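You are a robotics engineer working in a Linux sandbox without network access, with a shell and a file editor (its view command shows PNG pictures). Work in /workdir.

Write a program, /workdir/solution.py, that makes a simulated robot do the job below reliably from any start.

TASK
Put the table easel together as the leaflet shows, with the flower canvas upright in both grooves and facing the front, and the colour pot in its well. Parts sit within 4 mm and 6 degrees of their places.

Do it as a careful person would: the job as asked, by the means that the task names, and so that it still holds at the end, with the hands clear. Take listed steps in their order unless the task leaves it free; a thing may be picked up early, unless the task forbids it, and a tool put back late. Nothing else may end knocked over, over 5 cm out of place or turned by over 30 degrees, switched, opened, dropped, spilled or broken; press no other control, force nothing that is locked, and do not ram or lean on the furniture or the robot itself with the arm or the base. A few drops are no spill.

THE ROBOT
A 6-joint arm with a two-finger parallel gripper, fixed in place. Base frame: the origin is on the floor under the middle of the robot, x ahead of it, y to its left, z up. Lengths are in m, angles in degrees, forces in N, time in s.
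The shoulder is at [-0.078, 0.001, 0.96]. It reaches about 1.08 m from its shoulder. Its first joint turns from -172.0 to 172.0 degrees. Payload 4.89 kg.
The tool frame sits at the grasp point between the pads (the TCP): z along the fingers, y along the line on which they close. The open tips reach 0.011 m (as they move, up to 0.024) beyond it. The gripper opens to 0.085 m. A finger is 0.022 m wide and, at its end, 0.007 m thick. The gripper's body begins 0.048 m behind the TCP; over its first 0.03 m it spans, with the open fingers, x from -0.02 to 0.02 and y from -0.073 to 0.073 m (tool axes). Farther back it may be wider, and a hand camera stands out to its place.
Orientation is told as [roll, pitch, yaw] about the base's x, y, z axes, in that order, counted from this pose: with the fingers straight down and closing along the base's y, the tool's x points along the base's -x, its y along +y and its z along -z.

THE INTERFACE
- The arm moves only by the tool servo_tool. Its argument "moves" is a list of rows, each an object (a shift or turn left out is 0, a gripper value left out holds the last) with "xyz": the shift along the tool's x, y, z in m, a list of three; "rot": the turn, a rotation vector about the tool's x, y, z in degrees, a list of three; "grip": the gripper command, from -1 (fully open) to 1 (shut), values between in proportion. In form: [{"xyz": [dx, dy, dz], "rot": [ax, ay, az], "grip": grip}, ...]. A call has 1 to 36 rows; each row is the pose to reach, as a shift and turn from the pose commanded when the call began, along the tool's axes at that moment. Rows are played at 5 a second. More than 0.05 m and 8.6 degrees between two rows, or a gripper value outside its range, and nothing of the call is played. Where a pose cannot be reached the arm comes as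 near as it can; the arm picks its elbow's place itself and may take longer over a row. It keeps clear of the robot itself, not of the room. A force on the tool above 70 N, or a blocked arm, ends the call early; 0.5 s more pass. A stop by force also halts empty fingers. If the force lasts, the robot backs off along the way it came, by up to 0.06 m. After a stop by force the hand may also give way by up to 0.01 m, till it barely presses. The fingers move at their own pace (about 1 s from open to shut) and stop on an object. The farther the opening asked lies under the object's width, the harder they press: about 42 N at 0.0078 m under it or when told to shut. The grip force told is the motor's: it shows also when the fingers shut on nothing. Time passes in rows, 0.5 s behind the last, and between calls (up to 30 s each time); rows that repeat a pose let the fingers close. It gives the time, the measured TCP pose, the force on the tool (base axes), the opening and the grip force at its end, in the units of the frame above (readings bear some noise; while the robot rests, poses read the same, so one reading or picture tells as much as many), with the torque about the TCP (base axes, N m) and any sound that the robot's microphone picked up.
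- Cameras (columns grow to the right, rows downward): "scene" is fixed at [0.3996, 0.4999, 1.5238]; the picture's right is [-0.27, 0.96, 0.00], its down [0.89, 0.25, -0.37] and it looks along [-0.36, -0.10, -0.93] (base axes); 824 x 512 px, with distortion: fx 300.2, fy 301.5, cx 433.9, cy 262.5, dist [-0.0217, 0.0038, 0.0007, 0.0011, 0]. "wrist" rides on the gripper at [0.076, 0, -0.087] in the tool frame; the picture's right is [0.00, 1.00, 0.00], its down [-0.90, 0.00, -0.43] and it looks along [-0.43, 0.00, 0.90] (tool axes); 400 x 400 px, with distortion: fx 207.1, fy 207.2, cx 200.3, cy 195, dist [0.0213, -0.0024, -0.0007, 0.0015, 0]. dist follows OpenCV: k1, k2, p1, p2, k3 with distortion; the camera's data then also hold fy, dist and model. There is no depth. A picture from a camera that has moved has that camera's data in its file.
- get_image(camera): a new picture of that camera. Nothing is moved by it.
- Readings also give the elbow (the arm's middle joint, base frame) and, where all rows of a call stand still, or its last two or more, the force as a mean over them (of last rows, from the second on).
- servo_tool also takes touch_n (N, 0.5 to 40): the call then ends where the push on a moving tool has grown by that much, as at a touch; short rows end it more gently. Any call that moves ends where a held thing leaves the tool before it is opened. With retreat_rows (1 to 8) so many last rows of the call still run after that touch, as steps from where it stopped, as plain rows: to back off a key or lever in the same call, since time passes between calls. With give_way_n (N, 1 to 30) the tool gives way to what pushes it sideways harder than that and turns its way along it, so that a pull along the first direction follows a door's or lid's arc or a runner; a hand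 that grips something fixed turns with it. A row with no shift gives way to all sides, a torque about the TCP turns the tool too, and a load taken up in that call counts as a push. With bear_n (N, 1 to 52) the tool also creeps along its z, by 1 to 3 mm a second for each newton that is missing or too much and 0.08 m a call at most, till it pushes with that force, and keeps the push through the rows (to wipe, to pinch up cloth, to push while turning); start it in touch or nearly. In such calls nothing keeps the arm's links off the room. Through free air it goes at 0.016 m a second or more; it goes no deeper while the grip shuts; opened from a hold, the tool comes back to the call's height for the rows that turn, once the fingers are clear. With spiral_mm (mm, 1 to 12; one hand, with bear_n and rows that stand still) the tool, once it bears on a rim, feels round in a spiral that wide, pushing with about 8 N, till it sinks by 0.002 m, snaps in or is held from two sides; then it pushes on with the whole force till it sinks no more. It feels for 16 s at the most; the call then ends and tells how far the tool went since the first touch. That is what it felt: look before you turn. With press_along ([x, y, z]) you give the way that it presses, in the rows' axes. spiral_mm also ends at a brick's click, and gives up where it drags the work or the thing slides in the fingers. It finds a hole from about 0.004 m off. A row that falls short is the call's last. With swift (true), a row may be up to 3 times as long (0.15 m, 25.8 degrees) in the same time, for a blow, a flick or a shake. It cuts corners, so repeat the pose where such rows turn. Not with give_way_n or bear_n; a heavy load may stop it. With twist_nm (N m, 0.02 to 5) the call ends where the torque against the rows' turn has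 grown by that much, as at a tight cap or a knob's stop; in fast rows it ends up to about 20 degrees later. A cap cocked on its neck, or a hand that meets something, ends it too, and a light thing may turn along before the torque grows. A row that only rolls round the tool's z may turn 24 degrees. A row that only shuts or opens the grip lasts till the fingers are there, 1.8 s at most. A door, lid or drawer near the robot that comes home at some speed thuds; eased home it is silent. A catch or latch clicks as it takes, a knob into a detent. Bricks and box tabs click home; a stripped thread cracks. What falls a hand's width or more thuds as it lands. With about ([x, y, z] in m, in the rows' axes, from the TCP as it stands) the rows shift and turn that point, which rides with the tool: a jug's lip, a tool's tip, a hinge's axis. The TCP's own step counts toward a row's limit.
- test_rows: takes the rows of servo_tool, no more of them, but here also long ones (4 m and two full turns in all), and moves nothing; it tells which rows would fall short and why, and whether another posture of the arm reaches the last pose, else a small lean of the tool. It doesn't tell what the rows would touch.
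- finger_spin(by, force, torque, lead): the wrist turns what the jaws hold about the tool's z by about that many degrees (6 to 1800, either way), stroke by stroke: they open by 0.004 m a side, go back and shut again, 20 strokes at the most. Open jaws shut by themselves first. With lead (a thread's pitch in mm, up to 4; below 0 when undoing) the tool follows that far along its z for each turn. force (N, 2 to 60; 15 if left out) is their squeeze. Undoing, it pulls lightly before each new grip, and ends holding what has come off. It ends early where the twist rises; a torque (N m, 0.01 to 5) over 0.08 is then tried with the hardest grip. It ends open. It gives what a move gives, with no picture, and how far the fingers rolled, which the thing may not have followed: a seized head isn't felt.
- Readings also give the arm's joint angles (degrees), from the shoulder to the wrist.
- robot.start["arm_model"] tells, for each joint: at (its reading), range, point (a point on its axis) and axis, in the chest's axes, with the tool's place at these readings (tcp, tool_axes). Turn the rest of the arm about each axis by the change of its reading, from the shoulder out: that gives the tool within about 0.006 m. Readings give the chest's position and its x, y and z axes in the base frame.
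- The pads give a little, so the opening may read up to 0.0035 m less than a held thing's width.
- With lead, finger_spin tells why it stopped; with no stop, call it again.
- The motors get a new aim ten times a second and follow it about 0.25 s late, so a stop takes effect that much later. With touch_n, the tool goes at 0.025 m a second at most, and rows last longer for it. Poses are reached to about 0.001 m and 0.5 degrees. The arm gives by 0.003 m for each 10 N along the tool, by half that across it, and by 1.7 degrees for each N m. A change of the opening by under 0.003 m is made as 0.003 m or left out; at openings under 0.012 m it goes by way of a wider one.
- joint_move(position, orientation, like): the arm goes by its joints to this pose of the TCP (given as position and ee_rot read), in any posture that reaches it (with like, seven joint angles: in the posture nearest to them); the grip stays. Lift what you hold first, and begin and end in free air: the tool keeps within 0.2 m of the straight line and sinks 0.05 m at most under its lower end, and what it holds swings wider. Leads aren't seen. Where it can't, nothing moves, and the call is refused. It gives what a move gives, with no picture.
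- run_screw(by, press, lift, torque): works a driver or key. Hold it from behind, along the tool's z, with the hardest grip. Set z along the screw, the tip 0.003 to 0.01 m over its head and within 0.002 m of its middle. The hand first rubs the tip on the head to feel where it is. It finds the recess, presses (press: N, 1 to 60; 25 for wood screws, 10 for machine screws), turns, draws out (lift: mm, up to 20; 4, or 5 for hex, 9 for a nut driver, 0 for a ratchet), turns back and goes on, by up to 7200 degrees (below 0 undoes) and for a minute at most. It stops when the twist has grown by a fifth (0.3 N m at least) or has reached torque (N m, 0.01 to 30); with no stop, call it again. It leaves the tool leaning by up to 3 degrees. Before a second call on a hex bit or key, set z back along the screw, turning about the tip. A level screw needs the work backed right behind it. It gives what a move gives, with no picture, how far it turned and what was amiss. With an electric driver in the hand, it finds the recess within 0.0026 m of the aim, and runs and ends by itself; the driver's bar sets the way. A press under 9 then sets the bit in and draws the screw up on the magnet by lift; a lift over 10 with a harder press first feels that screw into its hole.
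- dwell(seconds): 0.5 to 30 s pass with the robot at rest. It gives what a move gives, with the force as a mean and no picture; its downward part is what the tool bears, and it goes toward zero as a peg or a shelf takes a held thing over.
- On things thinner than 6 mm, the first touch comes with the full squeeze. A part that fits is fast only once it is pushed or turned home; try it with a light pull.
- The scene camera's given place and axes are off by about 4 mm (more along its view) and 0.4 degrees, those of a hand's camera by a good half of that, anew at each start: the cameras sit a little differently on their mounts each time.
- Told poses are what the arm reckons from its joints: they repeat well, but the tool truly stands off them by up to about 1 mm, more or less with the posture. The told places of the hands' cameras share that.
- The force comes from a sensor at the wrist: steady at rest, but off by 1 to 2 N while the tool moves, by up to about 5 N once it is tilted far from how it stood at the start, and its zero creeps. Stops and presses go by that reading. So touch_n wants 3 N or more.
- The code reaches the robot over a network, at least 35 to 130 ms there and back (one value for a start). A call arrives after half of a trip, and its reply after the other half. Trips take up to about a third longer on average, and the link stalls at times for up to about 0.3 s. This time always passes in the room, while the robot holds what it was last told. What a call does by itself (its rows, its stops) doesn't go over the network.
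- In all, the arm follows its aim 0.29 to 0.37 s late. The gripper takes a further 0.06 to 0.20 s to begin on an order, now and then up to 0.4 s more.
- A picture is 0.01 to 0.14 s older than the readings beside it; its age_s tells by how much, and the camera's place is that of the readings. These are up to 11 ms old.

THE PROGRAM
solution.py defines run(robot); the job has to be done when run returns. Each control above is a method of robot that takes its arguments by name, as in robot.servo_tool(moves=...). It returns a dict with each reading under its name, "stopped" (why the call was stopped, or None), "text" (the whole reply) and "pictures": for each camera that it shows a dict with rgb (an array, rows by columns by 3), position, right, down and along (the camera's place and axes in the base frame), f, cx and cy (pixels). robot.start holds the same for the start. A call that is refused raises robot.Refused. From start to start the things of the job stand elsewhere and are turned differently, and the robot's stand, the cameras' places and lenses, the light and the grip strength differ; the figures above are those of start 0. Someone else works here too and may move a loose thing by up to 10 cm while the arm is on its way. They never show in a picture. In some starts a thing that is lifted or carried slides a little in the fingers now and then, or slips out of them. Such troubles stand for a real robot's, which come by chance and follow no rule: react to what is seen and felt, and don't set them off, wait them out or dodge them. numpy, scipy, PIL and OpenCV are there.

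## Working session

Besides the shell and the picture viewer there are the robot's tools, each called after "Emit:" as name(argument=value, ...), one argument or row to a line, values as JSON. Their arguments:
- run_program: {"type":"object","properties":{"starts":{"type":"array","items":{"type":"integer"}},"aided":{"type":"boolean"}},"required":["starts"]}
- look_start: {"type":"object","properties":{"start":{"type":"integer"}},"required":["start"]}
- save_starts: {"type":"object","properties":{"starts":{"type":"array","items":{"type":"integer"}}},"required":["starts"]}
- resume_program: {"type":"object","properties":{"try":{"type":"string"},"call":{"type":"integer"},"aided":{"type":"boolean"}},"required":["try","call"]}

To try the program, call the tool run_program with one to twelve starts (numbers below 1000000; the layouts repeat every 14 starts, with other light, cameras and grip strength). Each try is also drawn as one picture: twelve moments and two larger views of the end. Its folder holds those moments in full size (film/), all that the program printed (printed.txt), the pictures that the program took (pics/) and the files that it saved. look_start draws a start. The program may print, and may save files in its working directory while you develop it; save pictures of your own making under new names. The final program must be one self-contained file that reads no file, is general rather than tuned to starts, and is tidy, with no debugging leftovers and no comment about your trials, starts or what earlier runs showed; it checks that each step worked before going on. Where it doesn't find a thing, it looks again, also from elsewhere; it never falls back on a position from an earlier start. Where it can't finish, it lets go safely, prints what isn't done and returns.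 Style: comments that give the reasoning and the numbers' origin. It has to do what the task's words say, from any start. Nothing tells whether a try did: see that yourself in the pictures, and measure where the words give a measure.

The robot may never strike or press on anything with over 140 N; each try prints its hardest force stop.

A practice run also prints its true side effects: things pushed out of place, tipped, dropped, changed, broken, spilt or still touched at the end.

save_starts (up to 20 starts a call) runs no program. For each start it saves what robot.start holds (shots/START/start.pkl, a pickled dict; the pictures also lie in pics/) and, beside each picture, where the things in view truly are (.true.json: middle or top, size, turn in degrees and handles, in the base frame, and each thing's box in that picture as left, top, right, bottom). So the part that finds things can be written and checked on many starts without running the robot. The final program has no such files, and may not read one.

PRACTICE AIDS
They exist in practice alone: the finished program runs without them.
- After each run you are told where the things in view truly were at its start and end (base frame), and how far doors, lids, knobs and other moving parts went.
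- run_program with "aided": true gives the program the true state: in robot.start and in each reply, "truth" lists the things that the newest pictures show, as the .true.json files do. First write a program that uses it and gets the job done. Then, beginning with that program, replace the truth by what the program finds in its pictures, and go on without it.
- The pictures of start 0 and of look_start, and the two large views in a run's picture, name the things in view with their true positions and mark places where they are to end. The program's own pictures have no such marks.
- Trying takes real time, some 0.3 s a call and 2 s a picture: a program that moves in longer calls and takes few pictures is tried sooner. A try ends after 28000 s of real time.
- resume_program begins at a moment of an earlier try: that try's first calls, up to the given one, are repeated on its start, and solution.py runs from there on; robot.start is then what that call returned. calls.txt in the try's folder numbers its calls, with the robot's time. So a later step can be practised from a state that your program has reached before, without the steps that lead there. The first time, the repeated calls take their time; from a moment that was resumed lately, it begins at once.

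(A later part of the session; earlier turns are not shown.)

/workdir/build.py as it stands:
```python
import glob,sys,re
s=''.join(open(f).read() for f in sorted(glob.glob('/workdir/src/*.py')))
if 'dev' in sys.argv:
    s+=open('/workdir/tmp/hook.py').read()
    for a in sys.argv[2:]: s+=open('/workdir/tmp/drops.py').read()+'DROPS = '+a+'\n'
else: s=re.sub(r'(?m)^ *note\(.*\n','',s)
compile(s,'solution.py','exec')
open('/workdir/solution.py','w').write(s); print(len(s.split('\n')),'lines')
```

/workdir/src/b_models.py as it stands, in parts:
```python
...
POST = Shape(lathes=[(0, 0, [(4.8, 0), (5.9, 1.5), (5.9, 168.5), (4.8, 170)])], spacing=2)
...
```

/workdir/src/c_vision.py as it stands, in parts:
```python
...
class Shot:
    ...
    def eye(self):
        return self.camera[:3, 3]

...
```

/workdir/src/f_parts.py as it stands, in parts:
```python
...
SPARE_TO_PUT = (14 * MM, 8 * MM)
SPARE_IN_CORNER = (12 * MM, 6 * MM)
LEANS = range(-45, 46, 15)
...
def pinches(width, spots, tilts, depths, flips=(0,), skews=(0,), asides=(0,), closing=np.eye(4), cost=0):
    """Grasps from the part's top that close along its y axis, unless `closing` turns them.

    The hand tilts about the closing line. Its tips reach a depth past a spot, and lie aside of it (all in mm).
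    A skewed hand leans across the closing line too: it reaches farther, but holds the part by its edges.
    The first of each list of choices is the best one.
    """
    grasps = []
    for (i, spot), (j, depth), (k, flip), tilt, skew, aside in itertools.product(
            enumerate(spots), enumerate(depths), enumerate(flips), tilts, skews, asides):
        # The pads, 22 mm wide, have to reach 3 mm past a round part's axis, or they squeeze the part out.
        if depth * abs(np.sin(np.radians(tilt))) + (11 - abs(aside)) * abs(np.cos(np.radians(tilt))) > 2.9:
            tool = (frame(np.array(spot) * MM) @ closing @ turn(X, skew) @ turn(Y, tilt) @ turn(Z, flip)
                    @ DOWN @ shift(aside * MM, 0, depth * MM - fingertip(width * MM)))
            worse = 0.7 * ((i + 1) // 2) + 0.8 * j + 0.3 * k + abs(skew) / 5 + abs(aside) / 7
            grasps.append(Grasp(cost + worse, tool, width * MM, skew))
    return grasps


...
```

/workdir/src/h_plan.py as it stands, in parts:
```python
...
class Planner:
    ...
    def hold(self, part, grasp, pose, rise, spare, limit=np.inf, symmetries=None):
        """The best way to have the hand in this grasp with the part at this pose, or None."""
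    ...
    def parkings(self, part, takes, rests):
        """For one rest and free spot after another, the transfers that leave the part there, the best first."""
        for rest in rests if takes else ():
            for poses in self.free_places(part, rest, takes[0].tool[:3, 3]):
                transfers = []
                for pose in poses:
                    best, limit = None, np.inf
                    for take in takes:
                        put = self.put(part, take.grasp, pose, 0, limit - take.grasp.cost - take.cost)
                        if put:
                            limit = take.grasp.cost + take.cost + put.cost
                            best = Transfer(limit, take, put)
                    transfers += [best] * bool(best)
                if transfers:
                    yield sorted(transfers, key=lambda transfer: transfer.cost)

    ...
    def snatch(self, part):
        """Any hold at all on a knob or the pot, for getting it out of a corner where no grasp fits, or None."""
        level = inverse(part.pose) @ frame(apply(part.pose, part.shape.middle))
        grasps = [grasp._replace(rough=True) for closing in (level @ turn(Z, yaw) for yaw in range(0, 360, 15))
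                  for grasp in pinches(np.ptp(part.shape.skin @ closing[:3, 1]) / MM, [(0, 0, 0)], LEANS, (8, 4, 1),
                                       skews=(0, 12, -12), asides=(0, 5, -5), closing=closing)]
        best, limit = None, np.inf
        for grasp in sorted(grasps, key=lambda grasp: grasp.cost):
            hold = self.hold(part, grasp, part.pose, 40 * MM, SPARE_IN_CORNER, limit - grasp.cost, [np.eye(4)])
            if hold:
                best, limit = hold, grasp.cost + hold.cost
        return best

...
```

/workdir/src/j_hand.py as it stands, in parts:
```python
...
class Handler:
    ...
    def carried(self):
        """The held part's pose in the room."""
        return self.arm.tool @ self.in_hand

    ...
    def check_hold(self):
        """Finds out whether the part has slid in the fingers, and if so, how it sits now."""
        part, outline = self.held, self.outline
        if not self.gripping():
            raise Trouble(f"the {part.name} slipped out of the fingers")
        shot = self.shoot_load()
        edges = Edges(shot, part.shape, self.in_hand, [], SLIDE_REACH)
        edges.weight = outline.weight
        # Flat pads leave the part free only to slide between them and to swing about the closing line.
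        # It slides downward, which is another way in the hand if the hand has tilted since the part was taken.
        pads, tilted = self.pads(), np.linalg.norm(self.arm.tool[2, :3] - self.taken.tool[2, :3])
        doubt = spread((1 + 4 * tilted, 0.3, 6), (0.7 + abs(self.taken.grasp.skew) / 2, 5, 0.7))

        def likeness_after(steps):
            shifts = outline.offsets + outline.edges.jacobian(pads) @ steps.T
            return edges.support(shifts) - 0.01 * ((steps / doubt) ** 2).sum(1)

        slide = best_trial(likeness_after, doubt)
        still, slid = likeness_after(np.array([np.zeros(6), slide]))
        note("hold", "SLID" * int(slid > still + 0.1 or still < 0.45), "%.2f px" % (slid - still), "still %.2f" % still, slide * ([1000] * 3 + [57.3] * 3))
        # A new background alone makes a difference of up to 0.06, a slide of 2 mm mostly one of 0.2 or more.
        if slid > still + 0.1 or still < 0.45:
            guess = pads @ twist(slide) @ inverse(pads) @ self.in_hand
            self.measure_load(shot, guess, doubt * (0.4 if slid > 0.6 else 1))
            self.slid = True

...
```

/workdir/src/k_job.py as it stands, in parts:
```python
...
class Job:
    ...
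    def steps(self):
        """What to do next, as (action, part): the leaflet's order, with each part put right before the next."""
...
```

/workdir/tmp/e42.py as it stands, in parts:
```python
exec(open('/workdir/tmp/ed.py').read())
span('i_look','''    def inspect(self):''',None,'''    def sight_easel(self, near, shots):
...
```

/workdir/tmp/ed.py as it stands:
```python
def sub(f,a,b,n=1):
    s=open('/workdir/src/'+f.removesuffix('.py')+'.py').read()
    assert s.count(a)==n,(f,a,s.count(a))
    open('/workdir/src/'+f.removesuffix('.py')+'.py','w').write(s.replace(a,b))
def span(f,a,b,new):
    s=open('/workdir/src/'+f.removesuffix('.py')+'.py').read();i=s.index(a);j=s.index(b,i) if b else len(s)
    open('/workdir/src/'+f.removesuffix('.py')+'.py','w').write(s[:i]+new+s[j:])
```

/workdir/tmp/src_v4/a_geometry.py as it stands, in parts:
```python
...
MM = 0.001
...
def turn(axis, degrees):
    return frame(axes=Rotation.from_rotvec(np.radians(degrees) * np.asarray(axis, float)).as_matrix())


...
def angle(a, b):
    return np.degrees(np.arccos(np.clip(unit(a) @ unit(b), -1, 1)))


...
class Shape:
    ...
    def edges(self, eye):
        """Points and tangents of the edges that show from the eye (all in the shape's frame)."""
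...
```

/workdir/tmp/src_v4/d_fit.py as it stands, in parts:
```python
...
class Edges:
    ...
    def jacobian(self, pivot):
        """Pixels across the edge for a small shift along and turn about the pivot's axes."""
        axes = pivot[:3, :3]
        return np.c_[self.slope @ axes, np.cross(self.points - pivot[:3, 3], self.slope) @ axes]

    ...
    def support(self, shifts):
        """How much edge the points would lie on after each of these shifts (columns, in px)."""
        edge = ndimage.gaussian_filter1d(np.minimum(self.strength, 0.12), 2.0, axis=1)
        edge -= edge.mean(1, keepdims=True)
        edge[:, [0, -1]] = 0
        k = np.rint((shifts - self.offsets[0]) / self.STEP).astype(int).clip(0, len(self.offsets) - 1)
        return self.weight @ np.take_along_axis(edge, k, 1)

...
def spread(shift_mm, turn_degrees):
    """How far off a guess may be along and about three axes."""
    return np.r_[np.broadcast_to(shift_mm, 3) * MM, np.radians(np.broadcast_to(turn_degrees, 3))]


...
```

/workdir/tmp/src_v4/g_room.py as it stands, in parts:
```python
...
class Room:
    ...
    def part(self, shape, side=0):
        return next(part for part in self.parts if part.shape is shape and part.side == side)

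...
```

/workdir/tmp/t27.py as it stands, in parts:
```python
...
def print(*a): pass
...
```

```bash
cd /workdir && python3 - <<'E'
exec(open('/workdir/tmp/ed.py').read())
sub('f_parts','SPARE_IN_CORNER = (12 * MM, 6 * MM)','SPARE_IN_CORNER = (12 * MM, 8 * MM)')
span('h_plan','''        grasps = [grasp._replace(rough=True)''','''        best, limit = None, np.inf
        for grasp in sorted(grasps''','''        grasps = []
        for yaw in range(0, 360, 15):
            closing = level @ turn(Z, yaw)
            width = np.ptp(part.shape.skin @ closing[:3, 1]) / MM  # widest from edge to edge, which holds least well
            grasps += pinches(width, [(0, 0, 0)], LEANS, (8, 4, 1), (0,), (0, 12, -12), (0, 5, -5), closing, width / 4)
''')
sub('h_plan','''            hold = self.hold(part, grasp, part.pose, 40 * MM, SPARE_IN_CORNER, limit - grasp.cost, [np.eye(4)])
''','''            hold = self.hold(part, grasp._replace(rough=True), part.pose, 40 * MM, SPARE_IN_CORNER,
                             limit - grasp.cost, [np.eye(4)])
''')
E
awk '/===== mount right post/{f=1} f' runs/028_start212/trace.txt | cut -c1-170 | grep -v picture | head -42; grep -h "SLID" runs/02[4-9]*/trace.txt runs/03*/trace.txt | sort -k3 -n | cut -c1-90
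```

```text
===== mount right post 1
   #22 servo t=57.8 n=11  p=[0.161, 0.6586, 1.0014] r=[-0.1, -15.2, 39.6] F=[0.3, 0.2, 0.2] gap=0.0852  
   #24 servo t=62.0 n=15  p=[0.1958, 0.6504, 1.0014] r=[-0.1, -14.9, 119.4] F=[-1.8, 0.1, 0.8] gap=0.0852  
judge right post [85.8 90.5] [99.4 94. ] at [185.2 676.6 834.6] tilt 0.1 yaw 0.1
judge ledge [88.9] [96.] at [245.5 492.8 759.4] tilt 0.3 yaw -0.0
judge right knob [89.9] [92.9] at [152.2 729.5 763. ] tilt 0.0 yaw 0.1
judge left knob [77.] [85.4] at [288.3 758.7 752.5] tilt 90.0 yaw -168.7
judge colour pot [80.1] [95.9] at [426.1 481.6 769.3] tilt 0.0 yaw 0.1
direct 0.027467020487255474 0.05642701790093586 0.2162065715171012
   #26 servo t=64.2 n=1 grip p=[0.1958, 0.6504, 1.0015] r=[-0.1, -14.9, 119.4] F=[-1.4, 0.3, 0.5] gap=0.0376  
   #27 servo t=66.9 n=9  p=[0.1843, 0.6771, 0.9614] r=[-0.1, 0.1, 75.0] F=[0.2, -0.1, 0.0] gap=0.0376  
judge right post [84.1] [95.4] at [185.7 676.6 834.7] tilt 0.7 yaw 0.1
judge right post [84.8 89.9 73.7] [99.4 94.  96.8] at [185.3 676.7 834.6] tilt 0.2 yaw 0.1
   #29 servo t=68.5 n=2  p=[0.1844, 0.6771, 0.9615] r=[-0.1, 0.1, 75.0] F=[0.2, 0.2, 0.1] gap=0.0376  
   #30 servo t=72.1 n=14 {'touch_n': 5} p=[0.1855, 0.6767, 0.9063] r=[-0.1, 0.1, 75.0] F=[0.0, 0.1, 0.5] gap=0.0376  
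judge right post [87.8] [91.7] at [185.8 676.9 834.7] tilt 0.6 yaw 0.1
   #32 servo t=74.3 n=1 grip p=[0.1854, 0.6766, 0.9064] r=[-0.1, 0.1, 75.0] F=[0.0, 0.0, 0.6] gap=0.0121  
truth at [185.4 676.4 834.8] tilt 0.1 yaw 75.0
judge right post [67.2] [87.] at [-0.2 -0.4 71.5] tilt 179.8 yaw -180.0
truth2 at [186.  676.5 834.9] tilt 0.3 yaw 75.0
   #34 servo t=77.7 n=12 {'touch_n': 10} p=[0.1852, 0.6763, 0.9514] r=[-0.1, 0.1, 75.0] F=[-0.3, 0.3, -0.6] gap=0.0121  
truth at [185.7 676.2 879.9] tilt 0.3 yaw 75.0
hold  0.01 px still 0.93 [-0.2 -0.1  1.1  0.2  1.2  0.3]
   #36 servo t=83.9 n=25  p=[0.5161, 0.647, 0.9617] r=[0.1, -0.2, 45.1] F=[-0.2, 0.2, 0.6] gap=0.0121  
truth at [516.5 647.1 890.2] tilt 0.2 yaw 45.1
hold SLID 0.17 px still 0.52 [-0.1  0.3  1.9 -0.4  3.3 -0.5]
judge right post [84.9] [98.1] at [ 1.9 -0.  72.7] tilt 177.6 yaw 179.5
truth2 at [514.9 645.9 889. ] tilt 2.2 yaw 45.6
   #38 servo t=85.9 n=5 {'touch_n': 3.5} p=[0.5156, 0.6466, 0.9529] r=[-0.1, -2.7, 44.5] F=[0.1, -0.1, 0.4] gap=0.0121  
   #39 servo t=90.4 n=36 {'touch_n': 3.5} p=[0.5157, 0.6466, 0.9424] r=[-0.1, -2.7, 44.5] F=[0.1, 0.4, 0.6] gap=0.0121 stopped in row 19: the force on the tool changed by
poke [0. 0. 0.] height 28.492590455296842 [0.1 0.4 0.6]
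   #40 servo t=91.6 n=2  p=[0.5156, 0.6464, 0.9516] r=[-0.1, -2.7, 44.5] F=[0.5, 0.3, -0.4] gap=0.0121  
truth at [516.8 647.3 878.9] tilt 0.3 yaw 45.1
hold  0.06 px still 0.81 [ 0.9 -0.  -0.2  0.   1.  -0.2]
   #42 servo t=96.2 n=36 {'touch_n': 3.5} p=[0.5141, 0.6463, 0.9425] r=[-0.1, -2.7, 44.5] F=[-0.1, 0.4, 0.9] gap=0.0121 stopped in row 19: the force on the tool changed b
poke [-1.6  0.   0. ] height 28.59259045529683 [-0.1  0.4  0.9]
   #43 servo t=97.4 n=2  p=[0.514, 0.6461, 0.952] r=[-0.1, -2.7, 44.5] F=[0.1, 0.4, -0.6] gap=0.0121  
truth at [515.2 647.  879.3] tilt 0.3 yaw 45.0
hold  0.04 px still 0.81 [ 0.7 -0.  -0.4  0.1  0.5 -0.1]
   #45 servo t=102.5 n=36 {'touch_n': 3.5} p=[0.5171, 0.6458, 0.9426] r=[-0.2, -2.7, 44.5] F=[0.3, 0.3, 0.4] gap=0.0121 stopped in row 21: the force on the tool changed b
poke [1.6 0.  0. ] height 28.69339941047844 [0.3 0.3 0.4]
   #46 servo t=103.7 n=2  p=[0.5169, 0.6457, 0.9516] r=[-0.1, -2.7, 44.5] F=[-0.2, 0.3, 0.0] gap=0.0121  
hold SLID 0.11 px still 0.80 [ 0.3  0.2  2.  -0.5 -0.5 -0. ]
hold SLID 0.12 px still 0.59 [-1.2 -0.1 -0.7  0.2 -3.5 -0. ]
hold SLID 0.12 px still 0.62 [ 0.3  0.  -0.6 -0.2 -2.2  0. ]
hold SLID 0.12 px still 0.85 [-0.6 -0.1 -2.   0.4 -1.1  0.2]
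hold SLID 0.12 px still 1.00 [-0.8 -0.2  2.2 -0.2 -3.8 -0.4]
hold SLID 0.17 px still 0.52 [-0.1  0.3  1.9 -0.4  3.3 -0.5]
hold SLID 0.17 px still 0.81 [ 0.3  0.   0.1 -1.4  0.1 -0.3]
hold SLID 0.19 px still 0.84 [-0.7 -0.3  3.4 -0.4 -4.6 -0.1]
hold SLID 0.20 px still 0.49 [ 0.4 -0.   6.9  0.2  1.5  0. ]
hold SLID 0.23 px still 0.51 [-0.4 -0.1  2.5  0.4  0.2 -0.1]
hold SLID 0.23 px still 0.82 [-0.1  0.1  2.6  0.3  0.2 -0.1]
hold SLID 0.25 px still 0.50 [-0.5 -0.1  4.2 -0.5 -7.7 -0.2]
hold SLID 0.30 px still -0.07 [-0.3 -0.  -8.   0.4  9.3 -0.2]
hold SLID 0.33 px still 0.48 [-0.5 -0.1  2.9 -0.1 -0.8 -0.1]
hold SLID 0.33 px still 0.54 [-0.8 -0.   2.9  0.4  0.7  0.2]
hold SLID 0.33 px still 0.74 [ 0.1 -0.2  2.8  0.8  0.1 -0.1]
hold SLID 0.37 px still 0.48 [-0.  -0.1  2.8 -0.2  0.2  0.2]
hold SLID 0.39 px still 0.59 [-0.3 -0.1 -1.2 -0.2  1.   0.3]
hold SLID 0.41 px still 0.28 [-1.2 -0.1  8.   0.4 -1.8 -0.2]
hold SLID 0.43 px still -0.08 [ 0.1 -0.1 14.7 -0.1  0.7  0.3]
hold SLID 0.43 px still 0.59 [ 0.9 -0.   0.1  0.2 -0.3 -0. ]
hold SLID 0.44 px still 0.36 [-0.8 -0.1  4.8  0.3  0.6  0.1]
hold SLID 0.45 px still 0.25 [-0.   0.  12.9  0.1 -1.8  0.2]
hold SLID 0.45 px still 0.26 [ 0.1 -0.6  3.1  0.1 -0.1 -0.3]
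hold SLID 0.48 px still 0.13 [ 0.  -0.8  6.6 -0.1 -0.1  0. ]
hold SLID 0.50 px still 0.08 [-0.1 -0.8  6.3  0.3  0.1 -0.2]
hold SLID 0.50 px still 0.20 [ 0.2 -0.6  3.2 -0.   0.1 -0. ]
hold SLID 0.53 px still 0.09 [ 0.1 -0.8  6.4 -0.1 -0.  -0.1]
hold SLID 0.67 px still 0.13 [ 0.3 -0.6  5.1  0.1  0.  -0.1]
hold SLID 0.84 px still -0.03 [-1.7 -0.1  9.   0.3  0.7 -0.1]
hold SLID 1.02 px still 0.12 [ 0.1  0.   8.7 -0.3 -0.1 -0.2]
```

```bash
cd /workdir && python3 - <<'E'
import glob,re
for f in sorted(glob.glob('runs/0[1-3]*/trace.txt')):
    if f<'runs/017': continue
    L=open(f).read().split('\n');part=''
    for i,l in enumerate(L):
        if l.startswith('====='): part=l[6:]
        if 'SLID' in l and 'post' in part:
            t=[x for x in L[i-2:i+4] if x.startswith('truth')]
            pokes=0
            for x in L[i:]:
                if x.startswith('====='): break
                pokes+=x.startswith('poke')
            print(f[5:-10],l[5:75],'|',' | '.join(re.sub(r'at \[.*?\] ','',x)[:70] for x in t),'pokes',pokes)
E
```

```text
017_start74 SLID 0.21 px still 0.70 [-0.6 -0.1  1.7 -0.3 -0.6  0.1] | truth tilt 0.5 yaw 44.9 ERR [0.5 0.8 1.3] true tilt 0 yaw -12.0 pokes 1
018_start74 SLID 0.13 px still 0.79 [-0.4 -0.   1.3 -0.1 -0.2  0.2] | truth tilt 0.3 yaw 44.9 ERR [-0.4  0.3  0.5] true tilt 0 yaw -13.0 pokes 1
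022_start11 SLID 0.26 px still 0.69 [ -5.1   0.2   1.8  -0.8 -14.5  -0.7] | truth tilt 0.1 yaw 44.7 ERR [ 1.8 -3.   0.7] true tilt 2 yaw 58.0 | truth2 tilt 9.9 yaw 45.2 ERR [9.9 8.2 2.5] true tilt 2 yaw 58.0 pokes 7
022_start11 SLID 0.10 px still 0.80 [-0.6 -0.2  0.7  0.   1.8 -0. ] | truth tilt 0.3 yaw 44.9 ERR [10.6  9.5  0.2] true tilt 11 yaw 58.0 | truth2 tilt 9.5 yaw 44.8 ERR [-0.1 -0.8  0.7] true tilt 11 yaw 58.0 pokes 1
022_start13 SLID 0.16 px still 0.75 [ 0.1  0.1  0.3 -0.5 -4.1 -0.1] | truth tilt 79.6 yaw -177.0 ERR [ 3.6 -3.  -0. ] true tilt 100 yaw 85.0 | truth2 tilt 76.9 yaw 177.6 ERR [ 2.4 -2.7 -1.7] true tilt 100 yaw 85.0 pokes 0
022_start13 SLID 0.21 px still 0.79 [-2.7  0.2 -0.8  0.2  0.5 -0.3] | truth tilt 89.9 yaw -60.6 ERR [-1.5  4.3  0.2] true tilt 87 yaw -172.0 | truth2 tilt 90.3 yaw 141.6 ERR [-1.   1.3  1.8] true tilt 87 yaw -172. pokes 0
024_start108 SLID 0.12 px still 0.62 [ 0.3  0.  -0.6 -0.2 -2.2  0. ] | truth tilt 0.1 yaw 44.9 | truth2 tilt 0.3 yaw 45.0 pokes 1
028_start212 SLID 0.17 px still 0.52 [-0.1  0.3  1.9 -0.4  3.3 -0.5] | truth tilt 0.2 yaw 45.1 | truth2 tilt 2.2 yaw 45.6 pokes 19
028_start240 SLID 0.12 px still 0.59 [-1.2 -0.1 -0.7  0.2 -3.5 -0. ] | truth tilt 0.2 yaw 45.1 | truth2 tilt 0.2 yaw 45.1 pokes 1
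```

```bash
cd /workdir && python3 - <<'E'
exec(open('/workdir/tmp/ed.py').read())
sub('j_hand','''        # It slides downward, which is another way in the hand if the hand has tilted since the part was taken.
        pads, tilted = self.pads(), np.linalg.norm(self.arm.tool[2, :3] - self.taken.tool[2, :3])
        doubt = spread((1 + 4 * tilted, 0.3, 6), (0.7 + abs(self.taken.grasp.skew) / 2, 5, 0.7))

        def likeness_after(steps):
            shifts = outline.offsets + outline.edges.jacobian(pads) @ steps.T
            return edges.support(shifts) - 0.01 * ((steps / doubt) ** 2).sum(1)
''','''        # It slides downward, which is another way in the hand if the hand has tilted since the part was taken.
        # A post that hangs plumb has no cause to swing, and the camera would hardly see that it had.
        pads, tilted = self.pads(), np.linalg.norm(self.arm.tool[2, :3] - self.taken.tool[2, :3])
        swing = 0.7 if part.shape is POST and angle(self.carried()[:3, 2], Z) < 10 else 5
        doubt = spread((1 + 4 * tilted, 0.3, 6), (0.7 + abs(self.taken.grasp.skew) / 2, swing, 0.7))

        def likeness_after(steps):
            shifts = outline.offsets + outline.edges.jacobian(pads) @ steps.T
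            upward = np.minimum(steps[:, 2], 0) / (1.5 * MM)
            return edges.support(shifts) - 0.01 * (((steps / doubt) ** 2).sum(1) + upward ** 2)
''')
import glob,collections
C=collections.Counter();N=0;S=collections.Counter()
for f in sorted(glob.glob('runs/0*/trace.txt')):
    t=open(f).read()
    if 'DROP' in t or 'PLANT' in t or '=====' not in t: continue
    N+=1;part='';seen=set()
    for l in t.split('\n'):
        if l.startswith('====='): part=l[6:].split(' ',1)[-1].rsplit(' ',1)[0];seen=set()
        if ('held thing left' in l or 'slipped out' in l) and 'x' not in seen: seen.add('x');C[part]+=1;print(f[5:-10],part,l[:140].strip())
print(N,C)
E
python3 build.py dev
```

```text
016_start65 knob #234 servo t=495.0 n=28  p=[0.4198, 0.5674, 0.8636] r=[-1.3, 7.4, 6.2] F=[0.1, 0.5, 0.7] gap=0.0 stopped in row 20: the held thing left t
017_start64 ledge #88 servo t=168.7 n=30  p=[0.3682, 0.3832, 0.9037] r=[-0.2, 0.2, -68.9] F=[0.2, -0.5, -0.1] gap=0.0 stopped in row 4: the held thing left
017_start74 ledge #88 servo t=163.3 n=16  p=[0.3448, 0.4263, 0.9239] r=[0.1, -0.1, 90.1] F=[-0.2, -0.3, -0.5] gap=0.0 stopped in row 5: the held thing left
017_start75 ledge #88 servo t=167.6 n=36  p=[0.2097, 0.4046, 0.9166] r=[0.1, 0.2, 116.8] F=[0.9, 0.1, -0.9] gap=0.0108 stopped in row 5: the held thing lef
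017_start75 ledge #112 servo t=207.8 n=7 {'touch_n': 10} p=[0.2019, 0.4244, 0.7987] r=[-0.1, 0.0, 116.5] F=[0.8, 0.0, -0.2] gap=0.0076 stopped in row 7: th
018_start74 ledge #88 servo t=168.3 n=16  p=[0.4052, 0.4817, 0.9578] r=[0.0, 1.0, 0.3] F=[-0.3, -0.4, -0.3] gap=0.0281 stopped in row 10: the held thing le
018_start75 post #62 servo t=119.3 n=10  p=[0.3731, 0.5455, 0.9611] r=[0.4, -0.3, 60.0] F=[1.2, -0.4, -1.5] gap=0.0 stopped in row 10: the held thing left
024_start111 ledge #92 servo t=206.7 n=36 {'touch_n': 3.5} p=[0.5796, 0.4456, 0.8392] r=[0.0, 0.1, -44.8] F=[1.5, 0.5, 1.0] gap=0.0289 stopped in row 22: th
028_start113 right knob #181 servo t=401.8 n=16  p=[0.3114, 0.6116, 0.8897] r=[0.0, -15.2, 75.1] F=[-1.3, -1.0, -1.7] gap=0.0 stopped in row 4: the held thing le
028_start230 left knob #198 servo t=440.2 n=28  p=[0.3138, 0.526, 0.9489] r=[-33.9, 15.8, 76.2] F=[-1.2, 0.9, 0.8] gap=0.0 stopped in row 20: the held thing lef
028_start247 clamp bar #160 servo t=354.9 n=20  p=[0.7953, 0.4467, 0.9851] r=[0.2, 0.1, -0.1] F=[1.0, 1.1, 0.2] gap=0.0 stopped in row 8: the held thing left th
029_start113 ledge #92 servo t=198.7 n=36 {'touch_n': 3.5} p=[0.4949, 0.4745, 0.8849] r=[0.0, -0.5, 0.0] F=[-0.5, 2.4, 0.6] gap=0.0121 stopped in row 10: th
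029_start230 ledge #86 servo t=180.0 n=7 {'touch_n': 10} p=[0.2622, 0.3704, 0.7896] r=[-0.3, -0.3, 173.1] F=[-0.4, 0.5, 0.0] gap=0.0577 stopped in row 7: th
55 Counter({'ledge': 8, 'knob': 1, 'post': 1, 'right knob': 1, 'left knob': 1, 'clamp bar': 1})
2110 lines
```

Emit:
run_program(
  starts=[116,117,118,119,120,121,122,123,124,125,126,127],
)

```text
start 116: the program ran to its end; ended at 538 s after 238 calls; force stops 0; side effects: none; picture: runs/032_start116/film.png
truly, at the start (base frame, m): easel post middle [0.355, 0.627, 0.834], turned 0.0 degrees; post knob middle [0.159, 0.649, 0.754], turned 74.0 degrees; easel post middle [0.285, 0.627, 0.834], turned 0.0 degrees; post knob middle [0.327, 0.521, 0.763], turned 151.0 degrees; easel ledge middle [0.345, 0.443, 0.759], turned 0.0 degrees; flower canvas middle [0.785, 0.602, 0.794], turned -90.0 degrees; clamp bar middle [0.798, 0.447, 0.759], turned -33.0 degrees; sealed colour pot middle [0.545, 0.447, 0.769], turned 0.0 degrees
truly, at the end (base frame, m): easel post middle [0.617, 0.597, 0.84], turned -15.0 degrees; post knob middle [0.617, 0.597, 0.925], turned 74.0 degrees; easel post middle [0.473, 0.597, 0.84], turned -15.0 degrees; post knob middle [0.473, 0.597, 0.925], turned -165.0 degrees; easel ledge middle [0.546, 0.573, 0.795], turned 0.0 degrees; flower canvas middle [0.545, 0.597, 0.844], turned 0.0 degrees; clamp bar middle [0.546, 0.597, 0.893], turned 0.0 degrees; sealed colour pot middle [0.546, 0.556, 0.81], turned 60.0 degrees; easel foot middle [0.545, 0.589, 0.767], turned 0.0 degrees; easel work board middle [0.545, 0.537, 0.759], turned 0.0 degrees; painting shirt middle [0.486, 0.885, 0.776], its own corners (two of the hem, then the upper outer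 ends) [[0.49, 0.806, 0.745], [0.482, 0.878, 0.745], [0.584, 0.934, 0.745], [0.409, 0.83, 0.745]], the middle of its top edge [0.509, 0.969, 0.749], 21% lying open
truly, parts that move: white kit box right front ear turns from 90 (shut) to 0 (open) degrees: -0 at the start, -0 to -0 on the way, -0 at the end; white kit box right side turns from 90 (shut) to 0 (open) degrees: 0 at the start, 0 to 0 on the way, 0 at the end; white kit box right back ear turns from 90 (shut) to 0 (open) degrees: 0 at the start, 0 to 0 on the way, 0 at the end; white kit box right lid wing turns from 90 (shut) to 0 (open) degrees: 0 at the start, 0 to 0 on the way, 0 at the end; white kit box inner wall turns from 90 (shut) to 0 (open) degrees: -0 at the start, -0 to -0 on the way, -0 at the end
The easel is together.

start 117: the program ran to its end; ended at 515 s after 239 calls; force stops 0; side effects: none; picture: runs/032_start117/film.png
truly, at the start (base frame, m): easel post middle [0.255, 0.577, 0.834], turned 0.0 degrees; post knob middle [0.068, 0.627, 0.754], turned 132.0 degrees; easel post middle [0.185, 0.577, 0.834], turned 0.0 degrees; post knob middle [0.295, 0.499, 0.763], turned 2.0 degrees; easel ledge middle [0.216, 0.39, 0.759], turned -153.0 degrees; flower canvas middle [0.685, 0.552, 0.794], turned -90.0 degrees; clamp bar middle [0.746, 0.393, 0.759], turned -45.0 degrees; sealed colour pot middle [0.445, 0.397, 0.769], turned 0.0 degrees
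truly, at the end (base frame, m): easel post middle [0.517, 0.547, 0.84], turned -14.0 degrees; post knob middle [0.517, 0.547, 0.925], turned 117.0 degrees; easel post middle [0.373, 0.547, 0.84], turned 0.0 degrees; post knob middle [0.373, 0.546, 0.925], turned 18.0 degrees; easel ledge middle [0.446, 0.522, 0.795], turned 0.0 degrees; flower canvas middle [0.445, 0.546, 0.844], turned 0.0 degrees; clamp bar middle [0.446, 0.546, 0.893], turned 0.0 degrees; sealed colour pot middle [0.446, 0.505, 0.81], turned 60.0 degrees; easel foot middle [0.445, 0.539, 0.767], turned 0.0 degrees; easel work board middle [0.445, 0.487, 0.759], turned 0.0 degrees; painting shirt middle [0.386, 0.835, 0.776], its own corners (two of the hem, then the upper outer ends) [[0.39, 0.756, 0.745], [0.382, 0.828, 0.745], [0.484, 0.884, 0.745], [0.309, 0.78, 0.745]], the middle of its top edge [0.409, 0.919, 0.749], 21% lying open; washing tub middle [0.395, 0.832, 0.782], turned 0.0 degrees; easel leaflet middle [0.788, 0.774, 0.873], turned 1.0 degrees
truly, parts that move: white kit box right front ear turns from 90 (shut) to 0 (open) degrees: -0 at the start, -0 to -0 on the way, -0 at the end; white kit box right back ear turns from 90 (shut) to 0 (open) degrees: 0 at the start, 0 to 0 on the way, 0 at the end; white kit box right lid wing turns from 90 (shut) to 0 (open) degrees: 0 at the start, 0 to 0 on the way, 0 at the end; white kit box inner wall turns from 90 (shut) to 0 (open) degrees: -0 at the start, -0 to -0 on the way, -0 at the end; white kit box front wall turns from 90 (shut) to 0 (open) degrees: -0 at the start, -0 to -0 on the way, -0 at the end; white kit box right side turns from 90 (shut) to 0 (open) degrees: 0 at the start, 0 to 0 on the way, 0 at the end
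The easel is together.

start 118: the program ran to its end; ended at 590 s after 265 calls; force stops 0; side effects: none; picture: runs/032_start118/film.png
truly, at the start (base frame, m): easel post middle [0.305, 0.577, 0.834], turned 0.0 degrees; post knob middle [0.145, 0.469, 0.752], turned 100.0 degrees; easel post middle [0.235, 0.577, 0.834], turned 0.0 degrees; post knob middle [0.3, 0.467, 0.763], turned -169.0 degrees; easel ledge middle [0.263, 0.372, 0.759], turned 173.0 degrees; flower canvas middle [0.735, 0.552, 0.794], turned -90.0 degrees; clamp bar middle [0.695, 0.397, 0.759], turned 0.0 degrees; sealed colour pot middle [0.495, 0.397, 0.769], turned 0.0 degrees; easel foot middle [0.495, 0.539, 0.767], turned 0.0 degrees; easel work board middle [0.495, 0.487, 0.759], turned 0.0 degrees
truly, at the end (base frame, m): easel post middle [0.567, 0.547, 0.84], turned -14.0 degrees; post knob middle [0.424, 0.547, 0.925], turned 150.0 degrees; easel post middle [0.423, 0.547, 0.84], turned -14.0 degrees; post knob middle [0.568, 0.546, 0.925], turned 162.0 degrees; easel ledge middle [0.496, 0.523, 0.795], turned 0.0 degrees; flower canvas middle [0.495, 0.547, 0.844], turned 0.0 degrees; clamp bar middle [0.497, 0.547, 0.893], turned 0.0 degrees; sealed colour pot middle [0.495, 0.506, 0.81], turned 61.0 degrees; easel foot middle [0.495, 0.539, 0.767], turned 0.0 degrees; easel work board middle [0.495, 0.487, 0.759], turned 0.0 degrees; painting shirt middle [0.436, 0.835, 0.776], its own corners (two of the hem, then the upper outer ends) [[0.44, 0.756, 0.745], [0.432, 0.828, 0.745], [0.534, 0.884, 0.745], [0.359, 0.78, 0.745]], the middle of its top edge [0.459, 0.919, 0.749], 21% lying open; washing tub middle [0.445, 0.832, 0.782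], turned 0.0 degrees
truly, parts that move: white kit box right back ear turns from 90 (shut) to 0 (open) degrees: 0 at the start, 0 to 0 on the way, 0 at the end; white kit box right lid wing turns from 90 (shut) to 0 (open) degrees: 0 at the start, 0 to 0 on the way, 0 at the end; white kit box right side turns from 90 (shut) to 0 (open) degrees: 0 at the start, 0 to 0 on the way, 0 at the end; white kit box right front ear turns from 90 (shut) to 0 (open) degrees: -0 at the start, -0 to -0 on the way, -0 at the end
The easel is together.

start 119: the program ran to its end; ended at 547 s after 239 calls; force stops 0; side effects: none; picture: runs/032_start119/film.png
truly, at the start (base frame, m): easel post middle [0.305, 0.577, 0.834], turned 0.0 degrees; post knob middle [0.171, 0.406, 0.763], turned -36.0 degrees; easel post middle [0.235, 0.577, 0.834], turned 0.0 degrees; post knob middle [0.294, 0.54, 0.763], turned -15.0 degrees; easel ledge middle [0.295, 0.393, 0.759], turned 0.0 degrees; flower canvas middle [0.735, 0.552, 0.794], turned -90.0 degrees; clamp bar middle [0.749, 0.395, 0.759], turned 35.0 degrees; sealed colour pot middle [0.499, 0.379, 0.769], turned 16.0 degrees
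truly, at the end (base frame, m): easel post middle [0.568, 0.547, 0.84], turned -30.0 degrees; post knob middle [0.568, 0.547, 0.925], turned -21.0 degrees; easel post middle [0.424, 0.547, 0.84], turned -15.0 degrees; post knob middle [0.424, 0.547, 0.925], turned -14.0 degrees; easel ledge middle [0.495, 0.523, 0.795], turned 0.0 degrees; flower canvas middle [0.495, 0.547, 0.844], turned 0.0 degrees; clamp bar middle [0.497, 0.547, 0.893], turned 0.0 degrees; sealed colour pot middle [0.495, 0.506, 0.81], turned 76.0 degrees; easel foot middle [0.495, 0.539, 0.767], turned 0.0 degrees; easel work board middle [0.495, 0.487, 0.759], turned 0.0 degrees; painting shirt middle [0.436, 0.835, 0.776], its own corners (two of the hem, then the upper outer ends) [[0.44, 0.756, 0.745], [0.432, 0.828, 0.745], [0.534, 0.884, 0.745], [0.359, 0.78, 0.745]], the middle of its top edge [0.459, 0.919, 0.749], 21% lying open; washing tub middle [0.445, 0.832, 0.782], turned 0.0 degrees
truly, parts that move: white kit box right front ear turns from 90 (shut) to 0 (open) degrees: -0 at the start, -0 to -0 on the way, -0 at the end; white kit box right side turns from 90 (shut) to 0 (open) degrees: 0 at the start, 0 to 0 on the way, 0 at the end; white kit box right back ear turns from 90 (shut) to 0 (open) degrees: 0 at the start, 0 to 0 on the way, 0 at the end; white kit box right lid wing turns from 90 (shut) to 0 (open) degrees: 0 at the start, 0 to 0 on the way, 0 at the end
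The easel is together.

start 120: the program ran to its end; ended at 783 s after 304 calls; force stops 0; side effects: none; picture: runs/032_start120/film.png
truly, at the start (base frame, m): easel post middle [0.355, 0.577, 0.834], turned 0.0 degrees; post knob middle [0.182, 0.561, 0.754], turned 11.0 degrees; easel post middle [0.285, 0.577, 0.834], turned 0.0 degrees; post knob middle [0.468, 0.664, 0.752], turned -178.0 degrees; easel ledge middle [0.373, 0.368, 0.759], turned -159.0 degrees; flower canvas middle [0.785, 0.552, 0.794], turned -90.0 degrees; clamp bar middle [0.848, 0.417, 0.759], turned 28.0 degrees; sealed colour pot middle [0.527, 0.404, 0.769], turned 36.0 degrees
truly, at the end (base frame, m): easel post middle [0.617, 0.547, 0.84], turned -28.0 degrees; post knob middle [0.617, 0.547, 0.925], turned -3.0 degrees; easel post middle [0.473, 0.547, 0.84], turned -15.0 degrees; post knob middle [0.473, 0.547, 0.925], turned -122.0 degrees; easel ledge middle [0.545, 0.522, 0.795], turned 0.0 degrees; flower canvas middle [0.545, 0.546, 0.844], turned 0.0 degrees; clamp bar middle [0.546, 0.547, 0.893], turned 0.0 degrees; sealed colour pot middle [0.546, 0.506, 0.81], turned 97.0 degrees; easel foot middle [0.545, 0.539, 0.767], turned 0.0 degrees; easel work board middle [0.545, 0.487, 0.759], turned 0.0 degrees; painting shirt middle [0.486, 0.835, 0.776], its own corners (two of the hem, then the upper outer ends) [[0.49, 0.756, 0.745], [0.482, 0.828, 0.745], [0.584, 0.884, 0.745], [0.409, 0.78, 0.745]], the middle of its top edge [0.509, 0.919, 0.749], 21% lying open; washing tub middle [0.495, 0.832, 0.782], turned 0.0 degrees
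Trouble: stopped in row 5: the held thing left the tool; the commanded pose is now the measured one.
The easel is together.

start 121: the program ran to its end; ended at 695 s after 300 calls; force stops 0; side effects: none; picture: runs/032_start121/film.png
truly, at the start (base frame, m): easel post middle [0.405, 0.627, 0.834], turned 0.0 degrees; post knob middle [0.267, 0.521, 0.763], turned -18.0 degrees; easel post middle [0.335, 0.627, 0.834], turned 0.0 degrees; post knob middle [0.487, 0.708, 0.752], turned 7.0 degrees; easel ledge middle [0.395, 0.443, 0.759], turned 0.0 degrees; flower canvas middle [0.835, 0.602, 0.794], turned -90.0 degrees; clamp bar middle [0.795, 0.447, 0.759], turned 0.0 degrees; sealed colour pot middle [0.595, 0.447, 0.769], turned 0.0 degrees
truly, at the end (base frame, m): easel post middle [0.667, 0.596, 0.84], turned 0.0 degrees; post knob middle [0.667, 0.595, 0.925], turned -3.0 degrees; easel post middle [0.523, 0.596, 0.84], turned -15.0 degrees; post knob middle [0.523, 0.596, 0.925], turned 97.0 degrees; easel ledge middle [0.595, 0.572, 0.795], turned 0.0 degrees; flower canvas middle [0.595, 0.596, 0.844], turned 0.0 degrees; clamp bar middle [0.596, 0.596, 0.893], turned 0.0 degrees; sealed colour pot middle [0.596, 0.555, 0.81], turned 53.0 degrees; easel foot middle [0.595, 0.589, 0.767], turned 0.0 degrees; easel work board middle [0.595, 0.537, 0.759], turned 0.0 degrees; painting shirt middle [0.536, 0.885, 0.776], its own corners (two of the hem, then the upper outer ends) [[0.54, 0.806, 0.745], [0.532, 0.878, 0.745], [0.634, 0.934, 0.745], [0.459, 0.83, 0.745]], the middle of its top edge [0.559, 0.969, 0.749], 21% lying open; washing tub middle [0.545, 0.882, 0.782], turned 0.0 degrees
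Trouble: the colour pot is no longer where it was.
The easel is together.

start 122: the program ran to its end; ended at 572 s after 263 calls; force stops 0; side effects: none; picture: runs/032_start122/film.png
truly, at the start (base frame, m): easel post middle [0.355, 0.677, 0.834], turned 0.0 degrees; post knob middle [0.166, 0.644, 0.754], turned -108.0 degrees; easel post middle [0.285, 0.677, 0.834], turned 0.0 degrees; post knob middle [0.347, 0.575, 0.763], turned -155.0 degrees; easel ledge middle [0.345, 0.493, 0.759], turned 0.0 degrees; flower canvas middle [0.785, 0.652, 0.794], turned -90.0 degrees; clamp bar middle [0.841, 0.495, 0.759], turned 21.0 degrees; sealed colour pot middle [0.532, 0.503, 0.769], turned -77.0 degrees
truly, at the end (base frame, m): easel post middle [0.617, 0.647, 0.84], turned -15.0 degrees; post knob middle [0.617, 0.647, 0.925], turned -124.0 degrees; easel post middle [0.473, 0.647, 0.84], turned -15.0 degrees; post knob middle [0.473, 0.647, 0.925], turned -125.0 degrees; easel ledge middle [0.545, 0.623, 0.795], turned 0.0 degrees; flower canvas middle [0.545, 0.647, 0.844], turned 0.0 degrees; clamp bar middle [0.546, 0.648, 0.893], turned 0.0 degrees; sealed colour pot middle [0.545, 0.606, 0.81], turned -17.0 degrees; easel foot middle [0.545, 0.64, 0.767], turned 0.0 degrees; easel work board middle [0.545, 0.587, 0.759], turned 0.0 degrees; painting shirt middle [0.486, 0.935, 0.776], its own corners (two of the hem, then the upper outer ends) [[0.49, 0.856, 0.745], [0.482, 0.928, 0.745], [0.584, 0.984, 0.745], [0.409, 0.88, 0.745]], the middle of its top edge [0.509, 1.019, 0.749], 21% lying open; washing tub middle [0.495, 0.932, 0.782], turned 0.0 degrees
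truly, parts that move: white kit box right front ear turns from 90 (shut) to 0 (open) degrees: -0 at the start, -0 to -0 on the way, -0 at the end; white kit box right side turns from 90 (shut) to 0 (open) degrees: 0 at the start, 0 to 0 on the way, 0 at the end; white kit box right back ear turns from 90 (shut) to 0 (open) degrees: 0 at the start, 0 to 0 on the way, 0 at the end; white kit box right lid wing turns from 90 (shut) to 0 (open) degrees: 0 at the start, 0 to 0 on the way, 0 at the end; white kit box inner wall turns from 90 (shut) to 0 (open) degrees: -0 at the start, -0 to -0 on the way, -0 at the end
The easel is together.

start 123: the program ran to its end; ended at 514 s after 239 calls; force stops 0; side effects: none; picture: runs/032_start123/film.png
truly, at the start (base frame, m): easel post middle [0.355, 0.627, 0.834], turned 0.0 degrees; post knob middle [0.263, 0.673, 0.763], turned 171.0 degrees; easel post middle [0.285, 0.627, 0.834], turned 0.0 degrees; post knob middle [0.318, 0.582, 0.763], turned -80.0 degrees; easel ledge middle [0.345, 0.443, 0.759], turned 0.0 degrees; flower canvas middle [0.785, 0.602, 0.794], turned -90.0 degrees; clamp bar middle [0.836, 0.449, 0.759], turned -32.0 degrees; sealed colour pot middle [0.555, 0.449, 0.769], turned 74.0 degrees
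truly, at the end (base frame, m): easel post middle [0.617, 0.597, 0.84], turned 0.0 degrees; post knob middle [0.473, 0.597, 0.925], turned 156.0 degrees; easel post middle [0.473, 0.597, 0.84], turned -15.0 degrees; post knob middle [0.617, 0.596, 0.925], turned -140.0 degrees; easel ledge middle [0.545, 0.572, 0.795], turned 0.0 degrees; flower canvas middle [0.545, 0.597, 0.844], turned 0.0 degrees; clamp bar middle [0.545, 0.596, 0.893], turned 0.0 degrees; sealed colour pot middle [0.545, 0.555, 0.81], turned 134.0 degrees; easel foot middle [0.545, 0.589, 0.767], turned 0.0 degrees; easel work board middle [0.545, 0.537, 0.759], turned 0.0 degrees; painting shirt middle [0.486, 0.885, 0.776], its own corners (two of the hem, then the upper outer ends) [[0.49, 0.806, 0.745], [0.482, 0.878, 0.745], [0.584, 0.934, 0.745], [0.409, 0.83, 0.745]], the middle of its top edge [0.509, 0.969, 0.749], 21% lying open
truly, parts that move: white kit box right front ear turns from 90 (shut) to 0 (open) degrees: -0 at the start, -0 to -0 on the way, -0 at the end; white kit box right side turns from 90 (shut) to 0 (open) degrees: 0 at the start, 0 to 0 on the way, 0 at the end; white kit box right back ear turns from 90 (shut) to 0 (open) degrees: 0 at the start, 0 to 0 on the way, 0 at the end; white kit box right lid wing turns from 90 (shut) to 0 (open) degrees: 0 at the start, 0 to 0 on the way, 0 at the end; white kit box front wall turns from 90 (shut) to 0 (open) degrees: -0 at the start, -0 to -0 on the way, -0 at the end; white kit box inner wall turns from 90 (shut) to 0 (open) degrees: -0 at the start, -0 to -0 on the way, -0 at the end
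The easel is together.

start 124: the program ran to its end; ended at 669 s after 297 calls; force stops 0; side effects: none; picture: runs/032_start124/film.png
truly, at the start (base frame, m): easel post middle [0.305, 0.627, 0.834], turned 0.0 degrees; post knob middle [0.213, 0.59, 0.763], turned 92.0 degrees; easel post middle [0.235, 0.627, 0.834], turned 0.0 degrees; post knob middle [0.499, 0.718, 0.754], turned 75.0 degrees; easel ledge middle [0.302, 0.401, 0.759], turned 16.0 degrees; flower canvas middle [0.735, 0.602, 0.794], turned -90.0 degrees; clamp bar middle [0.782, 0.469, 0.759], turned 11.0 degrees; sealed colour pot middle [0.495, 0.447, 0.769], turned 0.0 degrees; easel work board middle [0.495, 0.537, 0.759], turned 0.0 degrees; easel foot middle [0.495, 0.589, 0.767], turned 0.0 degrees
truly, at the end (base frame, m): easel post middle [0.567, 0.597, 0.84], turned -12.0 degrees; post knob middle [0.566, 0.596, 0.925], turned 59.0 degrees; easel post middle [0.423, 0.597, 0.84], turned 0.0 degrees; post knob middle [0.423, 0.597, 0.925], turned 60.0 degrees; easel ledge middle [0.495, 0.572, 0.795], turned 0.0 degrees; flower canvas middle [0.495, 0.596, 0.844], turned 0.0 degrees; clamp bar middle [0.496, 0.596, 0.893], turned 0.0 degrees; sealed colour pot middle [0.495, 0.555, 0.81], turned 60.0 degrees; easel foot middle [0.495, 0.589, 0.767], turned 0.0 degrees; easel work board middle [0.495, 0.537, 0.759], turned 0.0 degrees; painting shirt middle [0.436, 0.885, 0.776], its own corners (two of the hem, then the upper outer ends) [[0.44, 0.806, 0.745], [0.432, 0.878, 0.745], [0.534, 0.934, 0.745], [0.359, 0.83, 0.745]], the middle of its top edge [0.459, 0.969, 0.749], 21% lying open
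Trouble: stopped in row 5: the held thing left the tool; the commanded pose is now the measured one.
Trouble: the right knob is no longer where it was.
The easel is together.

start 125: the program ran to its end; ended at 506 s after 240 calls; force stops 0; side effects: none; picture: runs/032_start125/film.png
truly, at the start (base frame, m): easel post middle [0.482, 0.617, 0.834], turned -45.0 degrees; post knob middle [0.313, 0.708, 0.754], turned -163.0 degrees; easel post middle [0.433, 0.666, 0.834], turned -45.0 degrees; post knob middle [0.578, 0.646, 0.754], turned -173.0 degrees; easel ledge middle [0.36, 0.464, 0.759], turned 124.0 degrees; flower canvas middle [0.769, 0.295, 0.794], turned -135.0 degrees; clamp bar middle [0.864, 0.27, 0.759], turned 53.0 degrees; sealed colour pot middle [0.489, 0.355, 0.769], turned -45.0 degrees; easel work board middle [0.553, 0.419, 0.759], turned -45.0 degrees; easel foot middle [0.59, 0.456, 0.767], turned -45.0 degrees
truly, at the end (base frame, m): easel post middle [0.646, 0.41, 0.84], turned -75.0 degrees; post knob middle [0.544, 0.512, 0.925], turned -178.0 degrees; easel post middle [0.544, 0.512, 0.84], turned -75.0 degrees; post knob middle [0.647, 0.41, 0.925], turned 127.0 degrees; easel ledge middle [0.578, 0.444, 0.795], turned -45.0 degrees; flower canvas middle [0.596, 0.461, 0.844], turned -45.0 degrees; clamp bar middle [0.596, 0.462, 0.893], turned -45.0 degrees; sealed colour pot middle [0.566, 0.433, 0.81], turned -30.0 degrees; easel foot middle [0.59, 0.456, 0.767], turned -45.0 degrees; easel work board middle [0.553, 0.419, 0.759], turned -45.0 degrees; painting shirt middle [0.757, 0.707, 0.776], its own corners (two of the hem, then the upper outer ends) [[0.704, 0.648, 0.745], [0.75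, 0.704, 0.745], [0.861, 0.672, 0.745], [0.664, 0.722, 0.745]], the middle of its top edge [0.833, 0.75, 0.749], 21% lying open
The easel is together.

start 126: the program ran to its end; ended at 554 s after 259 calls; force stops 0; side effects: none; picture: runs/032_start126/film.png
truly, at the start (base frame, m): easel post middle [0.355, 0.677, 0.834], turned 0.0 degrees; post knob middle [0.231, 0.562, 0.763], turned 74.0 degrees; easel post middle [0.285, 0.677, 0.834], turned 0.0 degrees; post knob middle [0.338, 0.644, 0.763], turned -180.0 degrees; easel ledge middle [0.345, 0.493, 0.759], turned 0.0 degrees; flower canvas middle [0.785, 0.652, 0.794], turned -90.0 degrees; clamp bar middle [0.797, 0.495, 0.759], turned 163.0 degrees; sealed colour pot middle [0.545, 0.497, 0.769], turned 0.0 degrees
truly, at the end (base frame, m): easel post middle [0.617, 0.647, 0.84], turned -13.0 degrees; post knob middle [0.617, 0.646, 0.925], turned 75.0 degrees; easel post middle [0.473, 0.647, 0.84], turned 3.0 degrees; post knob middle [0.473, 0.647, 0.925], turned -164.0 degrees; easel ledge middle [0.545, 0.622, 0.795], turned 0.0 degrees; flower canvas middle [0.544, 0.647, 0.844], turned 0.0 degrees; clamp bar middle [0.545, 0.647, 0.893], turned 180.0 degrees; sealed colour pot middle [0.545, 0.606, 0.81], turned 60.0 degrees; easel foot middle [0.545, 0.639, 0.767], turned 0.0 degrees; easel work board middle [0.545, 0.587, 0.759], turned 0.0 degrees; painting shirt middle [0.486, 0.935, 0.776], its own corners (two of the hem, then the upper outer ends) [[0.49, 0.856, 0.745], [0.482, 0.928, 0.745], [0.584, 0.984, 0.745], [0.409, 0.88, 0.745]], the middle of its top edge [0.509, 1.019, 0.749], 21% lying open; washing tub middle [0.495, 0.932, 0.782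], turned 0.0 degrees
truly, parts that move: white kit box right front ear turns from 90 (shut) to 0 (open) degrees: -0 at the start, -0 to -0 on the way, -0 at the end; white kit box right side turns from 90 (shut) to 0 (open) degrees: 0 at the start, 0 to 0 on the way, 0 at the end; white kit box right back ear turns from 90 (shut) to 0 (open) degrees: 0 at the start, 0 to 0 on the way, 0 at the end; white kit box right lid wing turns from 90 (shut) to 0 (open) degrees: 0 at the start, 0 to 0 on the way, 0 at the end; white kit box front wall turns from 90 (shut) to 0 (open) degrees: -0 at the start, -0 to -0 on the way, -0 at the end; white kit box inner wall turns from 90 (shut) to 0 (open) degrees: -0 at the start, -0 to -0 on the way, -0 at the end
The easel is together.

start 127: the program ran to its end; ended at 562 s after 249 calls; force stops 0; side effects: none; picture: runs/032_start127/film.png
truly, at the start (base frame, m): easel post middle [0.305, 0.527, 0.834], turned 0.0 degrees; post knob middle [0.122, 0.365, 0.754], turned 95.0 degrees; easel post middle [0.235, 0.527, 0.834], turned 0.0 degrees; post knob middle [0.313, 0.616, 0.754], turned 66.0 degrees; easel ledge middle [0.254, 0.349, 0.759], turned 108.0 degrees; flower canvas middle [0.735, 0.502, 0.794], turned -90.0 degrees; clamp bar middle [0.761, 0.353, 0.759], turned -5.0 degrees; sealed colour pot middle [0.495, 0.347, 0.769], turned 0.0 degrees
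truly, at the end (base frame, m): easel post middle [0.567, 0.497, 0.84], turned 0.0 degrees; post knob middle [0.423, 0.497, 0.925], turned 135.0 degrees; easel post middle [0.423, 0.497, 0.84], turned -15.0 degrees; post knob middle [0.567, 0.496, 0.925], turned 52.0 degrees; easel ledge middle [0.495, 0.473, 0.795], turned 0.0 degrees; flower canvas middle [0.495, 0.497, 0.844], turned 0.0 degrees; clamp bar middle [0.496, 0.497, 0.893], turned 0.0 degrees; sealed colour pot middle [0.495, 0.456, 0.81], turned 60.0 degrees; easel foot middle [0.495, 0.489, 0.767], turned 0.0 degrees; easel work board middle [0.495, 0.437, 0.759], turned 0.0 degrees; painting shirt middle [0.436, 0.785, 0.776], its own corners (two of the hem, then the upper outer ends) [[0.44, 0.706, 0.745], [0.432, 0.778, 0.745], [0.534, 0.834, 0.745], [0.359, 0.73, 0.745]], the middle of its top edge [0.459, 0.869, 0.749], 21% lying open; washing tub middle [0.445, 0.782, 0.782], turned 0.0 degrees
The easel is together.
```

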